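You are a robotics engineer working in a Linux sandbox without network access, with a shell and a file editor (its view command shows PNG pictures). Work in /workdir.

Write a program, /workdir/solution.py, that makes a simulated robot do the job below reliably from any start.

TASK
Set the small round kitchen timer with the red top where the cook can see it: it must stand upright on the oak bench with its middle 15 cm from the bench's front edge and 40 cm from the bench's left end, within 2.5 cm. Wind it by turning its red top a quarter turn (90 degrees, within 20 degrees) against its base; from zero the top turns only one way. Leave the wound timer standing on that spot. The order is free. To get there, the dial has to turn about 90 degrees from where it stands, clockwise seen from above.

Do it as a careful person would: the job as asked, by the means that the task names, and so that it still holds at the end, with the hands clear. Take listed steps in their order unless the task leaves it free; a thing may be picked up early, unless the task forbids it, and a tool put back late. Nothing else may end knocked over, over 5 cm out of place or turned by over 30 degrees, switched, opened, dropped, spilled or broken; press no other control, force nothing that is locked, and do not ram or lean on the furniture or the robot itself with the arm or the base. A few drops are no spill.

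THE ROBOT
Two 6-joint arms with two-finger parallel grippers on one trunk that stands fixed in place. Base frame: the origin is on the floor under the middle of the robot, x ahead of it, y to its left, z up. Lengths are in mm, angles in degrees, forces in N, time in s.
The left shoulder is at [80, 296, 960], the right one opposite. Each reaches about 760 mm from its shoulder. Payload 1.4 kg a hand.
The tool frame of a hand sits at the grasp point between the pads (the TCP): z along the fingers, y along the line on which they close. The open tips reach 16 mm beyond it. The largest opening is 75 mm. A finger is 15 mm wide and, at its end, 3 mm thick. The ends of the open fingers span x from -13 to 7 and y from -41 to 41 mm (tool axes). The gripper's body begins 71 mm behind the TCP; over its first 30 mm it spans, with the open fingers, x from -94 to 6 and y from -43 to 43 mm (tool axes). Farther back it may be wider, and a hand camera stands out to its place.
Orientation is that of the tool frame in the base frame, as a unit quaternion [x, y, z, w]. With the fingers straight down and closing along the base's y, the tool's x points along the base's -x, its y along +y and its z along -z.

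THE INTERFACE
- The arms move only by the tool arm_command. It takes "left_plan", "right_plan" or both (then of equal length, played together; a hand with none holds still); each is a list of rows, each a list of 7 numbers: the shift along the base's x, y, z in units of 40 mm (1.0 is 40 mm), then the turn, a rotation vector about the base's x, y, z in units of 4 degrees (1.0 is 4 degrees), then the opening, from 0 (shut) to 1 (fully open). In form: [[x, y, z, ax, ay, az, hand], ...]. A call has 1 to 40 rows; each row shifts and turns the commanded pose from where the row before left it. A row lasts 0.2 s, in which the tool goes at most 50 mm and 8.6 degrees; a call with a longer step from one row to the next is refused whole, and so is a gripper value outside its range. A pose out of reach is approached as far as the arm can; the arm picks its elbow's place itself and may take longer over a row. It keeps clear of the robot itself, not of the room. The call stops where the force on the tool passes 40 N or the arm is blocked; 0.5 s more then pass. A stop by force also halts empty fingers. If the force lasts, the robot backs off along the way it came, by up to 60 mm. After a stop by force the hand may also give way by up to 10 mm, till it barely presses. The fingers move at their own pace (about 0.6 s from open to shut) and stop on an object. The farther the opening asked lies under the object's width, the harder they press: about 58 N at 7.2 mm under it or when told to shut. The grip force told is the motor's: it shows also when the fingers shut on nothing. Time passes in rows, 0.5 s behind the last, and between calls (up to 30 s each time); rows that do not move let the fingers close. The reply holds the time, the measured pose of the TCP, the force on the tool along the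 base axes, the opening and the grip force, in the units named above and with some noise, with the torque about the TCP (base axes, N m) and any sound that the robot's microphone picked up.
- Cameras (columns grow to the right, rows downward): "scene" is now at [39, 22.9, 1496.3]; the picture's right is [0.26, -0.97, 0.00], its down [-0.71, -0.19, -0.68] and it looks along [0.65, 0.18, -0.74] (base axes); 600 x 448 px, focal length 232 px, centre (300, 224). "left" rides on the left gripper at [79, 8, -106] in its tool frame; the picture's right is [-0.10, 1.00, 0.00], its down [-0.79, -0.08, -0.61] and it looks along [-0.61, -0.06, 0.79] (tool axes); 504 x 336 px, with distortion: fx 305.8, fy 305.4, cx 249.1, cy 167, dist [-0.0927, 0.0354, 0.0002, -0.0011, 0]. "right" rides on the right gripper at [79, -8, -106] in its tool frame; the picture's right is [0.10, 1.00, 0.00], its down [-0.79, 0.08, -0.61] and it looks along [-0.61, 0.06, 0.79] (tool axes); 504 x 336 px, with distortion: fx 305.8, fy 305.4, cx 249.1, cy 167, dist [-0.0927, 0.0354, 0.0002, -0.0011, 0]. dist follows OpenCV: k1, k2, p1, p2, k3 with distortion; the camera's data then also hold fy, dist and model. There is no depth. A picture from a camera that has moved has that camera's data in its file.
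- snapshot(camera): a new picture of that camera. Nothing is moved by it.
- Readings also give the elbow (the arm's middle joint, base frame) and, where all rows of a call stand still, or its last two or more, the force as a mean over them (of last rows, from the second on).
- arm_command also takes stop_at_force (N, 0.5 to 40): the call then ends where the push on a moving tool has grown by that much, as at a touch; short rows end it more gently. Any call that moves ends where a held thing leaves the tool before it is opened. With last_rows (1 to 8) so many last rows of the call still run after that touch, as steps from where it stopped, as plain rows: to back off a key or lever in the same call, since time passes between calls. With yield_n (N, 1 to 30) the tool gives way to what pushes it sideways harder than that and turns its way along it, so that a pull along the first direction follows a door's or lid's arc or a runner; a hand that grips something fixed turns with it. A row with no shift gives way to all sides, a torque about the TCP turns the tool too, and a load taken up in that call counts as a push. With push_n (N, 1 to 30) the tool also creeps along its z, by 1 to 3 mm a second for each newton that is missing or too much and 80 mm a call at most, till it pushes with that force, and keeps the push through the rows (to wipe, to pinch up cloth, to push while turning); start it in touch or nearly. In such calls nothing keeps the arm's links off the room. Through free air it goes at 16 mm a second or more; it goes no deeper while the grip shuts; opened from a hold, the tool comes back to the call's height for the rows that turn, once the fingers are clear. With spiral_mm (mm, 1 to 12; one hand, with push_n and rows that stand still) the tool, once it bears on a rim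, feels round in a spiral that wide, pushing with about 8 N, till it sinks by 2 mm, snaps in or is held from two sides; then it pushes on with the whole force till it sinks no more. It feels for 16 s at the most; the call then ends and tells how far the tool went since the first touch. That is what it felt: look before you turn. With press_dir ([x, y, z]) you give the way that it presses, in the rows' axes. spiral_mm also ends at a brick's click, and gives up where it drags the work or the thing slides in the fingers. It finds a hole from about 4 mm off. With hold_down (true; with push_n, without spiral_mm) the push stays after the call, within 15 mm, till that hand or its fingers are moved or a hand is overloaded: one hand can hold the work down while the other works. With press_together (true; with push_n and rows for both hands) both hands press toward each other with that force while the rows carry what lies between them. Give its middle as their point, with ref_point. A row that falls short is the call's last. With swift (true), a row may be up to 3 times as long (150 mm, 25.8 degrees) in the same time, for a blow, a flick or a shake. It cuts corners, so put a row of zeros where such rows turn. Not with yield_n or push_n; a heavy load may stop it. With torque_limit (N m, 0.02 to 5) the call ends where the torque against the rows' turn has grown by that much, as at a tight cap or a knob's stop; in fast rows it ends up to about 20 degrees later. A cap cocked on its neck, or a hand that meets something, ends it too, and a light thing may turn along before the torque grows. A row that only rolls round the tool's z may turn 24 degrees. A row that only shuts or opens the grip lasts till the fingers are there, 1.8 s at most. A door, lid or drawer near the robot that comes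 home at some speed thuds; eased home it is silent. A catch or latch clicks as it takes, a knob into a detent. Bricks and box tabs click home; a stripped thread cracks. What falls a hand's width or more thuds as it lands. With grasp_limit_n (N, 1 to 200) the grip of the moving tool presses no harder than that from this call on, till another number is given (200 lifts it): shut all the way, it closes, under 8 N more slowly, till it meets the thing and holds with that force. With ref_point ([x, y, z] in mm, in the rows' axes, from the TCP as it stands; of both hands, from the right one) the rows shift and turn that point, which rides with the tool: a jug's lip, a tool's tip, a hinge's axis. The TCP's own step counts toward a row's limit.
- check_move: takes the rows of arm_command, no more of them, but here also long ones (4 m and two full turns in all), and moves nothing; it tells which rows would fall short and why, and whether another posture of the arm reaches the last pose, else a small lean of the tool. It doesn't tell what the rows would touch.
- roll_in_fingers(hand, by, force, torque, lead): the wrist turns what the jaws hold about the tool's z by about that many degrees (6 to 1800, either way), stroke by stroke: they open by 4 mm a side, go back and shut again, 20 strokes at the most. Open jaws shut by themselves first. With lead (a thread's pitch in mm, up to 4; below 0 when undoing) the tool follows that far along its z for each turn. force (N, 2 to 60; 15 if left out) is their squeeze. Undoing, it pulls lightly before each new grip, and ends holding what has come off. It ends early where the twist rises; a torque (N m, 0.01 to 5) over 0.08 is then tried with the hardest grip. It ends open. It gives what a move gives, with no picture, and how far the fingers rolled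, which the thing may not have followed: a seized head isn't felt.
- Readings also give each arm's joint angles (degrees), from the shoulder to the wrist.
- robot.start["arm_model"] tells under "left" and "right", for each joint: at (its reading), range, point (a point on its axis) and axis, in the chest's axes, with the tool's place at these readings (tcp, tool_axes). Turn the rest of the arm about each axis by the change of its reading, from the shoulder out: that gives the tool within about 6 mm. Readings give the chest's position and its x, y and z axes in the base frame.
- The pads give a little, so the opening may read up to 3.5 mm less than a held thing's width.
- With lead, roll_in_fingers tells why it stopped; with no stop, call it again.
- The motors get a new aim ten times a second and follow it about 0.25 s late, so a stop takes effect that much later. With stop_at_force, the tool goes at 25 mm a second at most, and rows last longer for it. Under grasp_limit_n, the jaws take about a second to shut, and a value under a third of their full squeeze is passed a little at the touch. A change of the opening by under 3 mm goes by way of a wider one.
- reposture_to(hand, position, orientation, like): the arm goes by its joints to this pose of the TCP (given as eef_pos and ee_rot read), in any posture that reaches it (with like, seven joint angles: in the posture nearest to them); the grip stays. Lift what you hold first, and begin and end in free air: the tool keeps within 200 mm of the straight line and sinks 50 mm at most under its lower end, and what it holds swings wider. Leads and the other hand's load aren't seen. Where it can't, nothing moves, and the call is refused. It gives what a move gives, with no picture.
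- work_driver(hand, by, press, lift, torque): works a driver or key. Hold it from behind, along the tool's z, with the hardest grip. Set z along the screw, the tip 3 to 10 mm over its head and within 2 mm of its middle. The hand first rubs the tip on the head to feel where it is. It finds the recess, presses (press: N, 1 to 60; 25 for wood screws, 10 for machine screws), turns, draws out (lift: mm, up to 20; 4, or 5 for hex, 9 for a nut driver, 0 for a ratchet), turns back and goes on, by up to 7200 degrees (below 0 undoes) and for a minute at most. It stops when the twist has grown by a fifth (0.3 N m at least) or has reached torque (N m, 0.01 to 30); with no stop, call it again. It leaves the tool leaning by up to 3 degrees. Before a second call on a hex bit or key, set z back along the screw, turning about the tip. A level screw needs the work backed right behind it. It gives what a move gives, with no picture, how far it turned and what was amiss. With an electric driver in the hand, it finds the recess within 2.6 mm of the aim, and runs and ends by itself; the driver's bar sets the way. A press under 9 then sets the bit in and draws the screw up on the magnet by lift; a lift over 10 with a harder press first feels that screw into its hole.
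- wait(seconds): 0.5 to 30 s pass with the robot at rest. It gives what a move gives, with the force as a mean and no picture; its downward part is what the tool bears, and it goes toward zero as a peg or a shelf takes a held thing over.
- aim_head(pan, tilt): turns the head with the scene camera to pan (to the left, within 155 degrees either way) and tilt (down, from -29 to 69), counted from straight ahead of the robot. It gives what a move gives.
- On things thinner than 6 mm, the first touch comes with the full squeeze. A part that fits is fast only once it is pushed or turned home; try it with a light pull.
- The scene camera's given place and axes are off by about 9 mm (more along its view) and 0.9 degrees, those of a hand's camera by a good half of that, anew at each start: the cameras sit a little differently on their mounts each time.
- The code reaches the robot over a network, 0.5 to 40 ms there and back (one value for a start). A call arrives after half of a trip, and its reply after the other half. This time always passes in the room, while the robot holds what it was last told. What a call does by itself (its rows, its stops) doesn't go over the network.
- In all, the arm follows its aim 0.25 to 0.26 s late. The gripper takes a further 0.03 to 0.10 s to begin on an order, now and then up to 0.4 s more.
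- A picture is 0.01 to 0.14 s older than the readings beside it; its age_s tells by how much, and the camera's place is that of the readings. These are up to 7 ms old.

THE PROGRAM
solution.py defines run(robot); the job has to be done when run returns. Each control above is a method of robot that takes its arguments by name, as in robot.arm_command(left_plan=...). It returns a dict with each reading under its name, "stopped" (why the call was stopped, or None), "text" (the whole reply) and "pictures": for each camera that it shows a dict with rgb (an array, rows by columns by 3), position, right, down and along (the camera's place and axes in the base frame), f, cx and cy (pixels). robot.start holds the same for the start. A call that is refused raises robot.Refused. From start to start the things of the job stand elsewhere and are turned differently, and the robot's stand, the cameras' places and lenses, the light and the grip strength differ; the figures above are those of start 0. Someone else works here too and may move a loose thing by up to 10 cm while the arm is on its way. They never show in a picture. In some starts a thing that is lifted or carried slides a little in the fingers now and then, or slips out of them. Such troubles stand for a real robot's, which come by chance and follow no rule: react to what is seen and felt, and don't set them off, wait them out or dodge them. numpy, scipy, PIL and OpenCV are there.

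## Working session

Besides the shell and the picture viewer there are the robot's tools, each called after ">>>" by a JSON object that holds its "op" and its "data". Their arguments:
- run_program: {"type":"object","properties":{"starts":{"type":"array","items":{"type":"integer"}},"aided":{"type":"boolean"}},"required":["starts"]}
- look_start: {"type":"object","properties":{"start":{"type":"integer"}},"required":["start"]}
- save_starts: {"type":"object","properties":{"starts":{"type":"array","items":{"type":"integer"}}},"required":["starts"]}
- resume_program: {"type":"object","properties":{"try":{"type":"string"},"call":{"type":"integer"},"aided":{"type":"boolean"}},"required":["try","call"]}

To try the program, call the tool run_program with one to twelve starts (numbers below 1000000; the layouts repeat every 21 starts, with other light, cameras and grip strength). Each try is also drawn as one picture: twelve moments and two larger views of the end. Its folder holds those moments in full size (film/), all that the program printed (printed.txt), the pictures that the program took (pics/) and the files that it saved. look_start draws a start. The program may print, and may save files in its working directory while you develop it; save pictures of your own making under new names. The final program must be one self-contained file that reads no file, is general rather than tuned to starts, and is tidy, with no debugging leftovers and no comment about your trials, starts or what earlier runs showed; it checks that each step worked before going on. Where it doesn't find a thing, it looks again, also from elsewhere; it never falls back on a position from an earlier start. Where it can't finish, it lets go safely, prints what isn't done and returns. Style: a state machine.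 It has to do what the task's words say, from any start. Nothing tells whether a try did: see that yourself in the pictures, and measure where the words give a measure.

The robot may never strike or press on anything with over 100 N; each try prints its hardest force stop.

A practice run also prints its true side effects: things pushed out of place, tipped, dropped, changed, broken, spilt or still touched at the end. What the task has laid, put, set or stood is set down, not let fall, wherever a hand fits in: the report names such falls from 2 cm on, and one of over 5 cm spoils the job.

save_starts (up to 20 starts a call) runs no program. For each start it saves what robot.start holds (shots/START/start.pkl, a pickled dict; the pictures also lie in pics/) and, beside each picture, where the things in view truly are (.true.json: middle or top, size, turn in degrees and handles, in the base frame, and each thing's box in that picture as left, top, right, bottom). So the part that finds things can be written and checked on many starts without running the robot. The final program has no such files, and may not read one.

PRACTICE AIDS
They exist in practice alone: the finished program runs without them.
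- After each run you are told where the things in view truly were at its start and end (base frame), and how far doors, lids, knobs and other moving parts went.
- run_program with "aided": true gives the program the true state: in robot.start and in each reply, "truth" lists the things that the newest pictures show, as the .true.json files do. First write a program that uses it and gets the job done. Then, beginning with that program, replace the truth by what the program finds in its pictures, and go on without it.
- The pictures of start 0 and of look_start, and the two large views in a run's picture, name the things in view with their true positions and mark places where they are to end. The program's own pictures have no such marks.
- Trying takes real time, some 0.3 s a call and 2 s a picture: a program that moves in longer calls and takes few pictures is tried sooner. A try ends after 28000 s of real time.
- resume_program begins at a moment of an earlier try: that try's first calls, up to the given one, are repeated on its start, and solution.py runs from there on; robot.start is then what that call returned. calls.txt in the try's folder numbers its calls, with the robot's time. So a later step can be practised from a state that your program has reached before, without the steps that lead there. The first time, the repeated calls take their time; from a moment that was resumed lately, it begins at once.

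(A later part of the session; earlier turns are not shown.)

>>> {"op": "run_program", "data": {"starts": [1019,1020,1021,1022,1023,1024,1025,1026,1027,1028]}}

```text
start 1019: the program ran to its end; ended at 90 s after 78 calls; force stops 0; side effects: none; picture: runs/018_start1019/film.png
truly, at the start (base frame, mm): kitchen timer middle [608.0, -242.0, 921.0], turned -174.0 degrees; oak bench middle [670.0, -370.0, 887.0], turned -90.0 degrees; dial middle [608.0, -242.0, 952.0], turned to 0.0 degrees (shut 0.0, open 355.0); kettle switch middle [623.0, 303.0, 942.0], turned to 0.0 degrees (shut 0.0, open 14.0); toaster browning dial middle [602.0, 50.0, 942.0], turned to 100.0 degrees (shut 0.0, open 250.0); top drawer middle [517.0, -350.0, 779.0], slid to 0.0 (shut 0.0, open 475.0); kettle middle [720.0, 327.0, 1018.0], turned -90.0 degrees; kettle lid middle [721.0, 355.0, 1119.0], turned to -0.0 degrees (shut 0.0, open 82.0); kettle base middle [720.0, 358.0, 915.0], turned -90.0 degrees
truly, at the end (base frame, mm): kitchen timer middle [434.0, 144.0, 921.0], turned -125.0 degrees; oak bench middle [670.0, -370.0, 887.0], turned -90.0 degrees; dial middle [434.0, 144.0, 952.0], turned to 92.5 degrees (shut 0.0, open 355.0); kitchen scale tare button middle [569.0, -626.0, 923.0], slid to -0.0 (shut 0.0, open 2.0); dishwasher power button middle [312.0, -855.0, 771.0], slid to -0.0 (shut 0.0, open 2.0)
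truly, parts that move: dial turns from 0 (shut) to 355 (open) degrees: 0 at the start, 0 to 93.6 on the way, 92.5 at the end; kettle switch turns from 0 (shut) to 14 (open) degrees: 0 at the start, 0 to 0 on the way, 0 at the end; toaster browning dial turns from 0 (shut) to 250 (open) degrees: 100 at the start, 100 to 100 on the way, 100 at the end; top drawer slides from 0 (shut) to 475 (open) mm: 0 at the start, 0 to 0 on the way, 0 at the end; kettle lid turns from 0 (shut) to 82 (open) degrees: -0 at the start, -0 to -0 on the way, -0 at the end; pepper mill head turns from 0 (shut) to 360 (open) degrees: -0 at the start, -0 to -0 on the way, -0 at the end; second drawer slides from 0 (shut) to 475 (open) mm: 0 at the start, 0 to 0 on the way, 0 at the end; kitchen scale tare button slides from 0 (shut) to 2 (open) mm: -0 at the start, -0 to -0 on the way, -0 at the end
The timer stands 422 mm from its spot and is wound by 0 degrees.
The timer stands 10 mm from its spot and is wound by 0 degrees.
The timer stands 9 mm from its spot and is wound by 95 degrees.
Done.

start 1020: the program ran to its end; ended at 147 s after 138 calls; force stops 0; side effects: none; picture: runs/018_start1020/film.png
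truly, at the start (base frame, mm): kitchen timer middle [550.0, -43.0, 921.0], turned 9.0 degrees; oak bench middle [670.0, -320.0, 887.0], turned -90.0 degrees; dial middle [550.0, -43.0, 952.0], turned to 0.0 degrees (shut 0.0, open 355.0); kettle switch middle [623.0, 353.0, 942.0], turned to 0.0 degrees (shut 0.0, open 14.0); toaster browning dial middle [602.0, 100.0, 942.0], turned to 100.0 degrees (shut 0.0, open 250.0); top drawer middle [517.0, -300.0, 779.0], slid to 0.0 (shut 0.0, open 475.0); kettle middle [720.0, 377.0, 1018.0], turned -90.0 degrees; kettle lid middle [721.0, 405.0, 1119.0], turned to -0.0 degrees (shut 0.0, open 82.0); toaster lever middle [711.0, 130.0, 1030.0], slid to -0.0 (shut 0.0, open 76.0); kettle base middle [720.0, 408.0, 915.0], turned -90.0 degrees; kitchen scale middle [660.0, -530.0, 913.0], turned -96.0 degrees
truly, at the end (base frame, mm): kitchen timer middle [443.0, 188.0, 921.0], turned -106.0 degrees; oak bench middle [670.0, -320.0, 887.0], turned -90.0 degrees; dial middle [443.0, 188.0, 952.0], turned to 93.1 degrees (shut 0.0, open 355.0); kitchen scale tare button middle [569.0, -576.0, 923.0], slid to -0.0 (shut 0.0, open 2.0); dishwasher power button middle [312.0, -805.0, 771.0], slid to -0.0 (shut 0.0, open 2.0); dishwasher program dial middle [303.0, -865.0, 777.0], turned to 0.0 degrees (shut 0.0, open 240.0)
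truly, parts that move: dial turns from 0 (shut) to 355 (open) degrees: 0 at the start, 0 to 94.4 on the way, 93.1 at the end; kettle switch turns from 0 (shut) to 14 (open) degrees: 0 at the start, 0 to 0 on the way, 0 at the end; toaster browning dial turns from 0 (shut) to 250 (open) degrees: 100 at the start, 100 to 100 on the way, 100 at the end; top drawer slides from 0 (shut) to 475 (open) mm: 0 at the start, 0 to 0 on the way, 0 at the end; kettle lid turns from 0 (shut) to 82 (open) degrees: -0 at the start, -0 to -0 on the way, -0 at the end; toaster lever slides from 0 (shut) to 76 (open) mm: -0 at the start, -0 to -0 on the way, -0 at the end; dishwasher program dial turns from 0 (shut) to 240 (open) degrees: 0 at the start, 0 to 0 on the way, 0 at the end; pepper mill head turns from 0 (shut) to 360 (open) degrees: -0 at the start, -0 to -0 on the way, -0 at the end
The timer stands 260 mm from its spot and is wound by 0 degrees.
The timer stands 7 mm from its spot and is wound by 0 degrees.
The timer stands 3 mm from its spot and is wound by 96 degrees.
Done.

start 1021: the program ran to its end; ended at 177 s after 157 calls; force stops 0; side effects: none; picture: runs/018_start1021/film.png
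truly, at the start (base frame, mm): kitchen timer middle [621.0, -146.0, 921.0], turned 72.0 degrees; oak bench middle [720.0, -370.0, 887.0], turned -90.0 degrees; dial middle [621.0, -146.0, 952.0], turned to 0.0 degrees (shut 0.0, open 355.0); top drawer middle [567.0, -350.0, 779.0], slid to 0.0 (shut 0.0, open 475.0); second drawer middle [567.0, -350.0, 635.0], slid to 0.0 (shut 0.0, open 475.0); kettle switch middle [673.0, 303.0, 942.0], turned to 0.0 degrees (shut 0.0, open 14.0); bench cupboard door middle [369.0, 237.0, 510.0], turned to 0.0 degrees (shut 0.0, open 108.0)
truly, at the end (base frame, mm): kitchen timer middle [498.0, 136.0, 921.0], turned -115.0 degrees; oak bench middle [720.0, -370.0, 887.0], turned -90.0 degrees; dial middle [498.0, 136.0, 952.0], turned to 88.3 degrees (shut 0.0, open 355.0)
truly, parts that move: dial turns from 0 (shut) to 355 (open) degrees: 0 at the start, 0 to 91.7 on the way, 88.3 at the end; top drawer slides from 0 (shut) to 475 (open) mm: 0 at the start, 0 to 0 on the way, 0 at the end; second drawer slides from 0 (shut) to 475 (open) mm: 0 at the start, 0 to 0 on the way, 0 at the end; kettle switch turns from 0 (shut) to 14 (open) degrees: 0 at the start, 0 to 0 on the way, 0 at the end; bench cupboard door turns from 0 (shut) to 108 (open) degrees: 0 at the start, 0 to 0 on the way, 0 at the end; pepper mill head turns from 0 (shut) to 360 (open) degrees: -0 at the start, -0 to -0 on the way, -0 at the end; kitchen scale tare button slides from 0 (shut) to 2 (open) mm: -0 at the start, -0 to -0 on the way, -0 at the end; toaster browning dial turns from 0 (shut) to 250 (open) degrees: 100 at the start, 100 to 100 on the way, 100 at the end
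The timer stands 316 mm from its spot and is wound by 0 degrees.
close_in: the hand's camera shows no upright timer
The timer stands 382 mm from its spot and is wound by 0 degrees.
The timer stands 51 mm from its spot and is wound by 0 degrees.
The timer stands 50 mm from its spot and is wound by 93 degrees.
The timer stands 4 mm from its spot and is wound by 89 degrees.
Done.

start 1022: the program ran to its end; ended at 122 s after 106 calls; force stops 0; side effects: none; picture: runs/018_start1022/film.png
truly, at the start (base frame, mm): kitchen timer middle [653.0, -267.0, 921.0], turned -170.0 degrees; oak bench middle [770.0, -320.0, 887.0], turned -90.0 degrees; dial middle [653.0, -267.0, 952.0], turned to 0.0 degrees (shut 0.0, open 355.0); top drawer middle [617.0, -300.0, 779.0], slid to 0.0 (shut 0.0, open 475.0); bench cupboard door middle [419.0, 287.0, 510.0], turned to 0.0 degrees (shut 0.0, open 108.0); second drawer middle [617.0, -300.0, 635.0], slid to 0.0 (shut 0.0, open 475.0); kettle switch middle [723.0, 353.0, 942.0], turned to 0.0 degrees (shut 0.0, open 14.0); toaster browning dial middle [702.0, 100.0, 942.0], turned to 100.0 degrees (shut 0.0, open 250.0)
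truly, at the end (base frame, mm): kitchen timer middle [548.0, 192.0, 921.0], turned -112.0 degrees; oak bench middle [770.0, -320.0, 887.0], turned -90.0 degrees; dial middle [548.0, 192.0, 952.0], turned to 90.9 degrees (shut 0.0, open 355.0); dishwasher power button middle [412.0, -805.0, 771.0], slid to -0.0 (shut 0.0, open 2.0)
truly, parts that move: dial turns from 0 (shut) to 355 (open) degrees: 0 at the start, 0 to 94.2 on the way, 90.9 at the end; top drawer slides from 0 (shut) to 475 (open) mm: 0 at the start, 0 to 0 on the way, 0 at the end; bench cupboard door turns from 0 (shut) to 108 (open) degrees: 0 at the start, 0 to 0 on the way, 0 at the end; second drawer slides from 0 (shut) to 475 (open) mm: 0 at the start, 0 to 0 on the way, 0 at the end; kettle switch turns from 0 (shut) to 14 (open) degrees: 0 at the start, 0 to 0 on the way, 0 at the end; toaster browning dial turns from 0 (shut) to 250 (open) degrees: 100 at the start, 100 to 100 on the way, 100 at the end; pepper mill head turns from 0 (shut) to 360 (open) degrees: -0 at the start, -0 to -0 on the way, -0 at the end; kitchen scale tare button slides from 0 (shut) to 2 (open) mm: -0 at the start, -0 to -0 on the way, -0 at the end
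The timer stands 476 mm from its spot and is wound by 0 degrees.
The timer stands 95 mm from its spot and is wound by 0 degrees.
The timer stands 95 mm from its spot and is wound by 95 degrees.
The timer stands 6 mm from its spot and is wound by 92 degrees.
Done.

start 1023: the program ran to its end; ended at 116 s after 108 calls; force stops 0; side effects: none; picture: runs/018_start1023/film.png
truly, at the start (base frame, mm): kitchen timer middle [606.0, -110.0, 921.0], turned 154.0 degrees; oak bench middle [670.0, -320.0, 887.0], turned -90.0 degrees; dial middle [606.0, -110.0, 952.0], turned to 0.0 degrees (shut 0.0, open 355.0); kettle switch middle [623.0, 353.0, 942.0], turned to 0.0 degrees (shut 0.0, open 14.0); toaster browning dial middle [602.0, 100.0, 942.0], turned to 100.0 degrees (shut 0.0, open 250.0); top drawer middle [517.0, -300.0, 779.0], slid to 0.0 (shut 0.0, open 475.0); kettle middle [720.0, 377.0, 1018.0], turned -90.0 degrees; kettle lid middle [721.0, 405.0, 1119.0], turned to -0.0 degrees (shut 0.0, open 82.0); toaster lever middle [711.0, 130.0, 1030.0], slid to -0.0 (shut 0.0, open 76.0); kettle base middle [720.0, 408.0, 915.0], turned -90.0 degrees; kitchen scale middle [660.0, -530.0, 913.0], turned -96.0 degrees
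truly, at the end (base frame, mm): kitchen timer middle [446.0, 193.0, 921.0], turned -113.0 degrees; oak bench middle [670.0, -320.0, 887.0], turned -90.0 degrees; dial middle [446.0, 193.0, 952.0], turned to 92.0 degrees (shut 0.0, open 355.0); kitchen scale tare button middle [569.0, -576.0, 923.0], slid to -0.0 (shut 0.0, open 2.0); dishwasher power button middle [312.0, -805.0, 771.0], slid to -0.0 (shut 0.0, open 2.0); dishwasher program dial middle [303.0, -865.0, 777.0], turned to 0.0 degrees (shut 0.0, open 240.0)
truly, parts that move: dial turns from 0 (shut) to 355 (open) degrees: 0 at the start, 0 to 93.3 on the way, 92 at the end; kettle switch turns from 0 (shut) to 14 (open) degrees: 0 at the start, 0 to 0 on the way, 0 at the end; toaster browning dial turns from 0 (shut) to 250 (open) degrees: 100 at the start, 100 to 100 on the way, 100 at the end; top drawer slides from 0 (shut) to 475 (open) mm: 0 at the start, 0 to 0 on the way, 0 at the end; kettle lid turns from 0 (shut) to 82 (open) degrees: -0 at the start, -0 to -0 on the way, -0 at the end; toaster lever slides from 0 (shut) to 76 (open) mm: -0 at the start, -0 to -0 on the way, -0 at the end; dishwasher program dial turns from 0 (shut) to 240 (open) degrees: 0 at the start, 0 to 0 on the way, 0 at the end; second drawer slides from 0 (shut) to 475 (open) mm: 0 at the start, 0 to 0 on the way, 0 at the end
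The timer stands 346 mm from its spot and is wound by 0 degrees.
The timer stands 9 mm from its spot and is wound by 0 degrees.
The timer stands 5 mm from its spot and is wound by 94 degrees.
Done.

start 1024: the program ran to its end; ended at 205 s after 182 calls; force stops 0; side effects: none; picture: runs/018_start1024/film.png
truly, at the start (base frame, mm): kitchen timer middle [680.0, -219.0, 921.0], turned 22.0 degrees; oak bench middle [720.0, -370.0, 887.0], turned -90.0 degrees; dial middle [680.0, -219.0, 952.0], turned to 0.0 degrees (shut 0.0, open 355.0); top drawer middle [567.0, -350.0, 779.0], slid to 0.0 (shut 0.0, open 475.0); second drawer middle [567.0, -350.0, 635.0], slid to 0.0 (shut 0.0, open 475.0); kettle switch middle [673.0, 303.0, 942.0], turned to 0.0 degrees (shut 0.0, open 14.0); pepper mill middle [682.0, -300.0, 981.0], turned -90.0 degrees; bench cupboard door middle [369.0, 237.0, 510.0], turned to 0.0 degrees (shut 0.0, open 108.0); kitchen scale tare button middle [619.0, -626.0, 923.0], slid to -0.0 (shut 0.0, open 2.0); pepper mill head middle [682.0, -300.0, 1087.0], turned to -0.0 degrees (shut 0.0, open 360.0)
truly, at the end (base frame, mm): kitchen timer middle [495.0, 142.0, 921.0], turned -119.0 degrees; oak bench middle [720.0, -370.0, 887.0], turned -90.0 degrees; dial middle [495.0, 142.0, 952.0], turned to 91.2 degrees (shut 0.0, open 355.0)
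truly, parts that move: dial turns from 0 (shut) to 355 (open) degrees: 0 at the start, 0 to 94.7 on the way, 91.2 at the end; top drawer slides from 0 (shut) to 475 (open) mm: 0 at the start, 0 to 0 on the way, 0 at the end; second drawer slides from 0 (shut) to 475 (open) mm: 0 at the start, 0 to 0 on the way, 0 at the end; kettle switch turns from 0 (shut) to 14 (open) degrees: 0 at the start, 0 to 0 on the way, 0 at the end; bench cupboard door turns from 0 (shut) to 108 (open) degrees: 0 at the start, 0 to 0 on the way, 0 at the end; kitchen scale tare button slides from 0 (shut) to 2 (open) mm: -0 at the start, -0 to -0 on the way, -0 at the end; pepper mill head turns from 0 (shut) to 360 (open) degrees: -0 at the start, -0 to -0 on the way, -0 at the end; toaster browning dial turns from 0 (shut) to 250 (open) degrees: 100 at the start, 100 to 100 on the way, 100 at the end
The timer stands 409 mm from its spot and is wound by 0 degrees.
The timer stands 51 mm from its spot and is wound by 0 degrees.
find_pointer: the timer is 93 mm from where it was
The timer stands 48 mm from its spot and is wound by 0 degrees.
The timer stands 55 mm from its spot and is wound by 0 degrees.
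The timer stands 51 mm from its spot and is wound by 96 degrees.
The timer stands 5 mm from its spot and is wound by 92 degrees.
Done.

start 1025: the program ran to its end; ended at 183 s after 166 calls; force stops 0; side effects: none; picture: runs/018_start1025/film.png
truly, at the start (base frame, mm): kitchen timer middle [702.0, -107.0, 921.0], turned 17.0 degrees; oak bench middle [720.0, -370.0, 887.0], turned -90.0 degrees; dial middle [702.0, -107.0, 952.0], turned to 0.0 degrees (shut 0.0, open 355.0); top drawer middle [567.0, -350.0, 779.0], slid to 0.0 (shut 0.0, open 475.0); second drawer middle [567.0, -350.0, 635.0], slid to 0.0 (shut 0.0, open 475.0); kettle switch middle [673.0, 303.0, 942.0], turned to 0.0 degrees (shut 0.0, open 14.0); bench cupboard door middle [369.0, 237.0, 510.0], turned to 0.0 degrees (shut 0.0, open 108.0)
truly, at the end (base frame, mm): kitchen timer middle [494.0, 137.0, 921.0], turned -118.0 degrees; oak bench middle [720.0, -370.0, 887.0], turned -90.0 degrees; dial middle [494.0, 137.0, 952.0], turned to 89.3 degrees (shut 0.0, open 355.0)
truly, parts that move: dial turns from 0 (shut) to 355 (open) degrees: 0 at the start, 0 to 92.9 on the way, 89.3 at the end; top drawer slides from 0 (shut) to 475 (open) mm: 0 at the start, 0 to 0 on the way, 0 at the end; second drawer slides from 0 (shut) to 475 (open) mm: 0 at the start, 0 to 0 on the way, 0 at the end; kettle switch turns from 0 (shut) to 14 (open) degrees: 0 at the start, 0 to 0 on the way, 0 at the end; bench cupboard door turns from 0 (shut) to 108 (open) degrees: 0 at the start, 0 to 0 on the way, 0 at the end; kitchen scale tare button slides from 0 (shut) to 2 (open) mm: -0 at the start, -0 to -0 on the way, -0 at the end; toaster browning dial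 turns from 0 (shut) to 250 (open) degrees: 100 at the start, 100 to 100 on the way, 100 at the end; pepper mill head turns from 0 (shut) to 360 (open) degrees: -0 at the start, -0 to -0 on the way, -0 at the end
The timer stands 329 mm from its spot and is wound by 0 degrees.
The timer stands 56 mm from its spot and is wound by 0 degrees.
The timer stands 62 mm from its spot and is wound by 93 degrees.
The timer stands 3 mm from its spot and is wound by 90 degrees.
Done.

start 1026: the program ran to its end; ended at 151 s after 137 calls; force stops 0; side effects: none; picture: runs/018_start1026/film.png
truly, at the start (base frame, mm): kitchen timer middle [679.0, -72.0, 921.0], turned -40.0 degrees; oak bench middle [720.0, -370.0, 887.0], turned -90.0 degrees; dial middle [679.0, -72.0, 952.0], turned to 0.0 degrees (shut 0.0, open 355.0); top drawer middle [567.0, -350.0, 779.0], slid to 0.0 (shut 0.0, open 475.0); second drawer middle [567.0, -350.0, 635.0], slid to 0.0 (shut 0.0, open 475.0); kettle switch middle [673.0, 303.0, 942.0], turned to 0.0 degrees (shut 0.0, open 14.0); bench cupboard door middle [369.0, 237.0, 510.0], turned to 0.0 degrees (shut 0.0, open 108.0); kitchen scale tare button middle [619.0, -626.0, 923.0], slid to -0.0 (shut 0.0, open 2.0)
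truly, at the end (base frame, mm): kitchen timer middle [495.0, 141.0, 921.0], turned -111.0 degrees; oak bench middle [720.0, -370.0, 887.0], turned -90.0 degrees; dial middle [495.0, 141.0, 952.0], turned to 89.7 degrees (shut 0.0, open 355.0); kitchen scale tare button middle [619.0, -626.0, 923.0], slid to -0.0 (shut 0.0, open 2.0)
truly, parts that move: dial turns from 0 (shut) to 355 (open) degrees: 0 at the start, 0 to 93.2 on the way, 89.7 at the end; top drawer slides from 0 (shut) to 475 (open) mm: 0 at the start, 0 to 0 on the way, 0 at the end; second drawer slides from 0 (shut) to 475 (open) mm: 0 at the start, 0 to 0 on the way, 0 at the end; kettle switch turns from 0 (shut) to 14 (open) degrees: 0 at the start, 0 to 0 on the way, 0 at the end; bench cupboard door turns from 0 (shut) to 108 (open) degrees: 0 at the start, 0 to 0 on the way, 0 at the end; kitchen scale tare button slides from 0 (shut) to 2 (open) mm: -0 at the start, -0 to -0 on the way, -0 at the end; pepper mill head turns from 0 (shut) to 360 (open) degrees: -0 at the start, -0 to -0 on the way, -0 at the end; toaster browning dial turns from 0 (shut) to 250 (open) degrees: 100 at the start, 100 to 100 on the way, 100 at the end
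The timer stands 287 mm from its spot and is wound by 0 degrees.
The timer stands 55 mm from its spot and is wound by 1 degrees.
The timer stands 56 mm from its spot and is wound by 94 degrees.
The timer stands 5 mm from its spot and is wound by 90 degrees.
Done.

start 1027: the program ran to its end; ended at 91 s after 81 calls; force stops 0; side effects: none; picture: runs/018_start1027/film.png
truly, at the start (base frame, mm): kitchen timer middle [574.0, -39.0, 921.0], turned -148.0 degrees; oak bench middle [670.0, -320.0, 887.0], turned -90.0 degrees; dial middle [574.0, -39.0, 952.0], turned to 0.0 degrees (shut 0.0, open 355.0); kettle switch middle [623.0, 353.0, 942.0], turned to 0.0 degrees (shut 0.0, open 14.0); toaster cancel button middle [605.0, 160.0, 942.0], slid to -0.0 (shut 0.0, open 2.0); toaster browning dial middle [602.0, 100.0, 942.0], turned to 100.0 degrees (shut 0.0, open 250.0); top drawer middle [517.0, -300.0, 779.0], slid to 0.0 (shut 0.0, open 475.0); kettle middle [720.0, 377.0, 1018.0], turned -90.0 degrees; kettle lid middle [721.0, 405.0, 1119.0], turned to -0.0 degrees (shut 0.0, open 82.0); toaster lever middle [711.0, 130.0, 1030.0], slid to -0.0 (shut 0.0, open 76.0); kitchen scale middle [660.0, -530.0, 913.0], turned -96.0 degrees; mug middle [605.0, -700.0, 951.0], turned -110.0 degrees; kettle base middle [720.0, 408.0, 915.0], turned -90.0 degrees
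truly, at the end (base frame, mm): kitchen timer middle [447.0, 195.0, 921.0], turned -127.0 degrees; oak bench middle [670.0, -320.0, 887.0], turned -90.0 degrees; dial middle [447.0, 195.0, 952.0], turned to 92.3 degrees (shut 0.0, open 355.0); kitchen scale tare button middle [569.0, -576.0, 923.0], slid to -0.0 (shut 0.0, open 2.0); dishwasher power button middle [312.0, -805.0, 771.0], slid to -0.0 (shut 0.0, open 2.0); dishwasher program dial middle [303.0, -865.0, 777.0], turned to 0.0 degrees (shut 0.0, open 240.0)
truly, parts that move: dial turns from 0 (shut) to 355 (open) degrees: 0 at the start, 0 to 93.4 on the way, 92.3 at the end; kettle switch turns from 0 (shut) to 14 (open) degrees: 0 at the start, 0 to 0 on the way, 0 at the end; toaster cancel button slides from 0 (shut) to 2 (open) mm: -0 at the start, -0 to -0 on the way, -0 at the end; toaster browning dial turns from 0 (shut) to 250 (open) degrees: 100 at the start, 100 to 100 on the way, 100 at the end; top drawer slides from 0 (shut) to 475 (open) mm: 0 at the start, 0 to 0 on the way, 0 at the end; kettle lid turns from 0 (shut) to 82 (open) degrees: -0 at the start, -0 to -0 on the way, -0 at the end; toaster lever slides from 0 (shut) to 76 (open) mm: -0 at the start, -0 to -0 on the way, -0 at the end; dishwasher program dial turns from 0 (shut) to 240 (open) degrees: 0 at the start, 0 to 0 on the way, 0 at the end
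The timer stands 268 mm from its spot and is wound by 0 degrees.
The timer stands 10 mm from its spot and is wound by 0 degrees.
The timer stands 8 mm from its spot and is wound by 94 degrees.
Done.

start 1028: the program ran to its end; ended at 161 s after 142 calls; force stops 0; side effects: none; picture: runs/018_start1028/film.png
truly, at the start (base frame, mm): kitchen timer middle [592.0, -186.0, 921.0], turned -128.0 degrees; oak bench middle [720.0, -370.0, 887.0], turned -90.0 degrees; dial middle [592.0, -186.0, 952.0], turned to 0.0 degrees (shut 0.0, open 355.0); top drawer middle [567.0, -350.0, 779.0], slid to 0.0 (shut 0.0, open 475.0); second drawer middle [567.0, -350.0, 635.0], slid to 0.0 (shut 0.0, open 475.0); kettle switch middle [673.0, 303.0, 942.0], turned to 0.0 degrees (shut 0.0, open 14.0); bench cupboard door middle [369.0, 237.0, 510.0], turned to 0.0 degrees (shut 0.0, open 108.0)
truly, at the end (base frame, mm): kitchen timer middle [495.0, 142.0, 921.0], turned -90.0 degrees; oak bench middle [720.0, -370.0, 887.0], turned -90.0 degrees; dial middle [495.0, 142.0, 952.0], turned to 90.6 degrees (shut 0.0, open 355.0)
truly, parts that move: dial turns from 0 (shut) to 355 (open) degrees: 0 at the start, 0 to 93.9 on the way, 90.6 at the end; top drawer slides from 0 (shut) to 475 (open) mm: 0 at the start, 0 to 0 on the way, 0 at the end; second drawer slides from 0 (shut) to 475 (open) mm: 0 at the start, 0 to 0 on the way, 0 at the end; kettle switch turns from 0 (shut) to 14 (open) degrees: 0 at the start, 0 to 0 on the way, 0 at the end; bench cupboard door turns from 0 (shut) to 108 (open) degrees: 0 at the start, 0 to 0 on the way, 0 at the end; pepper mill head turns from 0 (shut) to 360 (open) degrees: -0 at the start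, -0 to -0 on the way, -0 at the end; kitchen scale tare button slides from 0 (shut) to 2 (open) mm: -0 at the start, -0 to -0 on the way, -0 at the end; toaster browning dial turns from 0 (shut) to 250 (open) degrees: 100 at the start, 100 to 100 on the way, 100 at the end
The timer stands 345 mm from its spot and is wound by 0 degrees.
The timer stands 54 mm from its spot and is wound by -2 degrees.
come_in: the timer is 52 mm from where it was
The timer stands 45 mm from its spot and is wound by 1 degrees.
The timer stands 56 mm from its spot and is wound by 1 degrees.
The timer stands 54 mm from its spot and is wound by 95 degrees.
The timer stands 5 mm from its spot and is wound by 91 degrees.
Done.
```

```bash
cd /workdir && ls runs/018_start1024; head -c 900 runs/018_start1024/calls.txt; echo; grep -il "stopped\|thud\|left the tool\|sound\|out of reach" runs/01[78]_start*/calls.txt runs/01[78]_start*/printed.txt; cmp solution.py job_v3.py && echo unchanged
```

```text
calls.txt
film
film.png
pics
printed.txt
solution.py
1 2.0 s arm_command
2 5.1 s arm_command
3 7.0 s arm_command
4 10.1 s arm_command
5 11.5 s aim_head
6 11.5 s snapshot
7 12.8 s aim_head
8 12.8 s snapshot
9 14.4 s aim_head
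10 14.4 s snapshot
11 15.8 s aim_head
12 15.8 s snapshot
13 17.1 s aim_head
14 17.1 s snapshot
15 18.3 s aim_head
16 18.3 s snapshot
17 21.6 s arm_command
18 21.6 s snapshot
19 22.8 s arm_command
20 22.8 s snapshot
21 25.9 s arm_command
22 27.8 s arm_command
23 27.8 s snapshot
24 29.6 s arm_command
25 29.6 s snapshot
26 31.9 s arm_command
27 31.9 s snapshot
28 33.5 s arm_command
29 33.5 s snapshot
30 34.8 s arm_command
31 34.8 s snapshot
32 35.8 s arm_command
33 36.5 s arm_command
34 40.2 s arm_command
35 41.0 s arm_command
36 45.1 s arm_command
37 45.1 s snapshot
38 45.8 s arm_command
39 47.5 s arm_command
40 48.2 s arm_command
41 49.0 s arm_command
42 49.7 s arm_command
43 51.0 s arm_command
44 53.1 s arm_command
45 5
unchanged
```

View /workdir/runs/018_start1024/film.png

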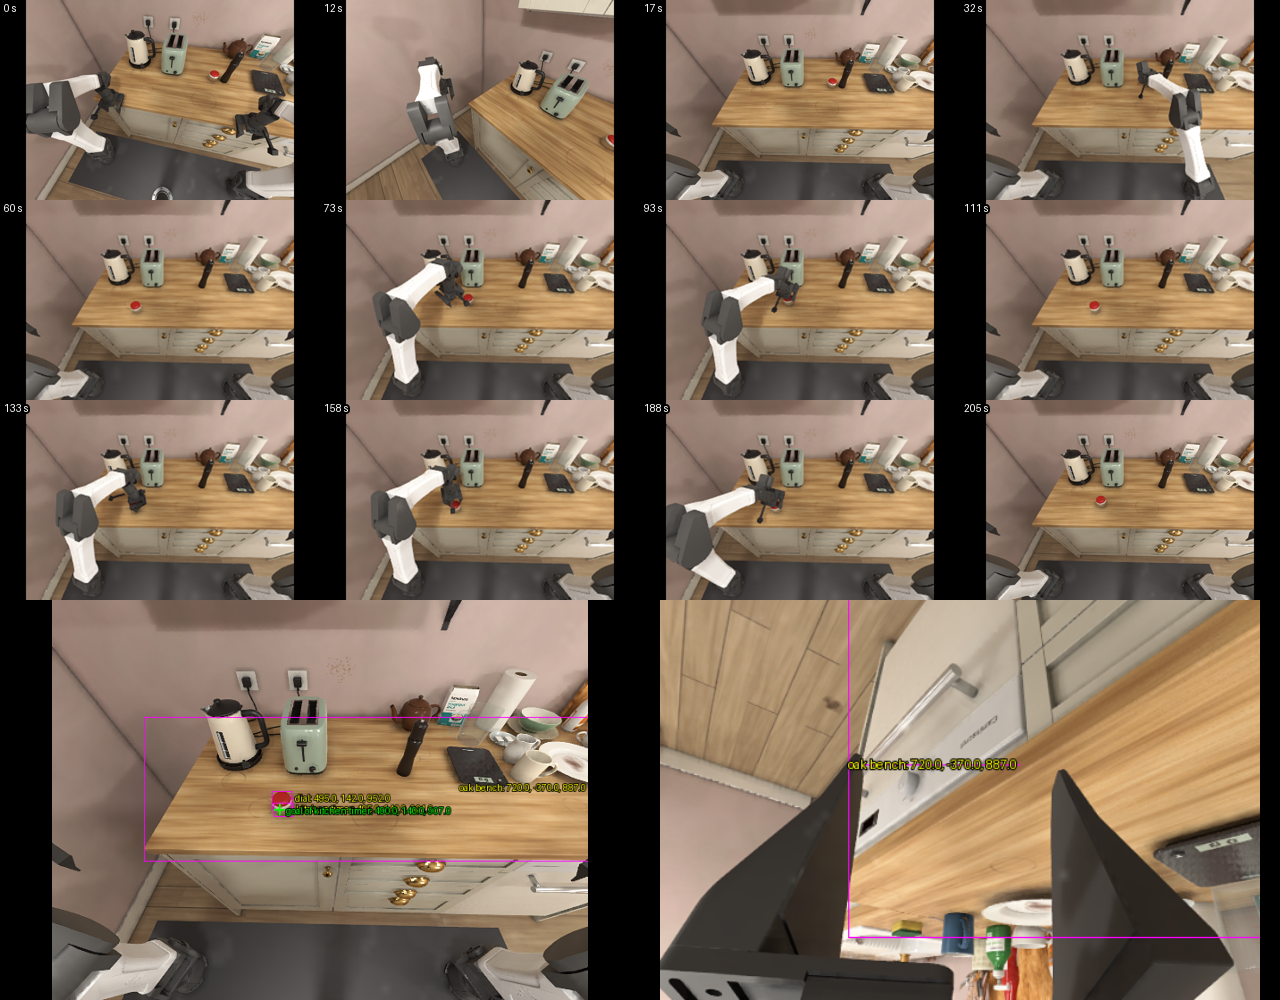

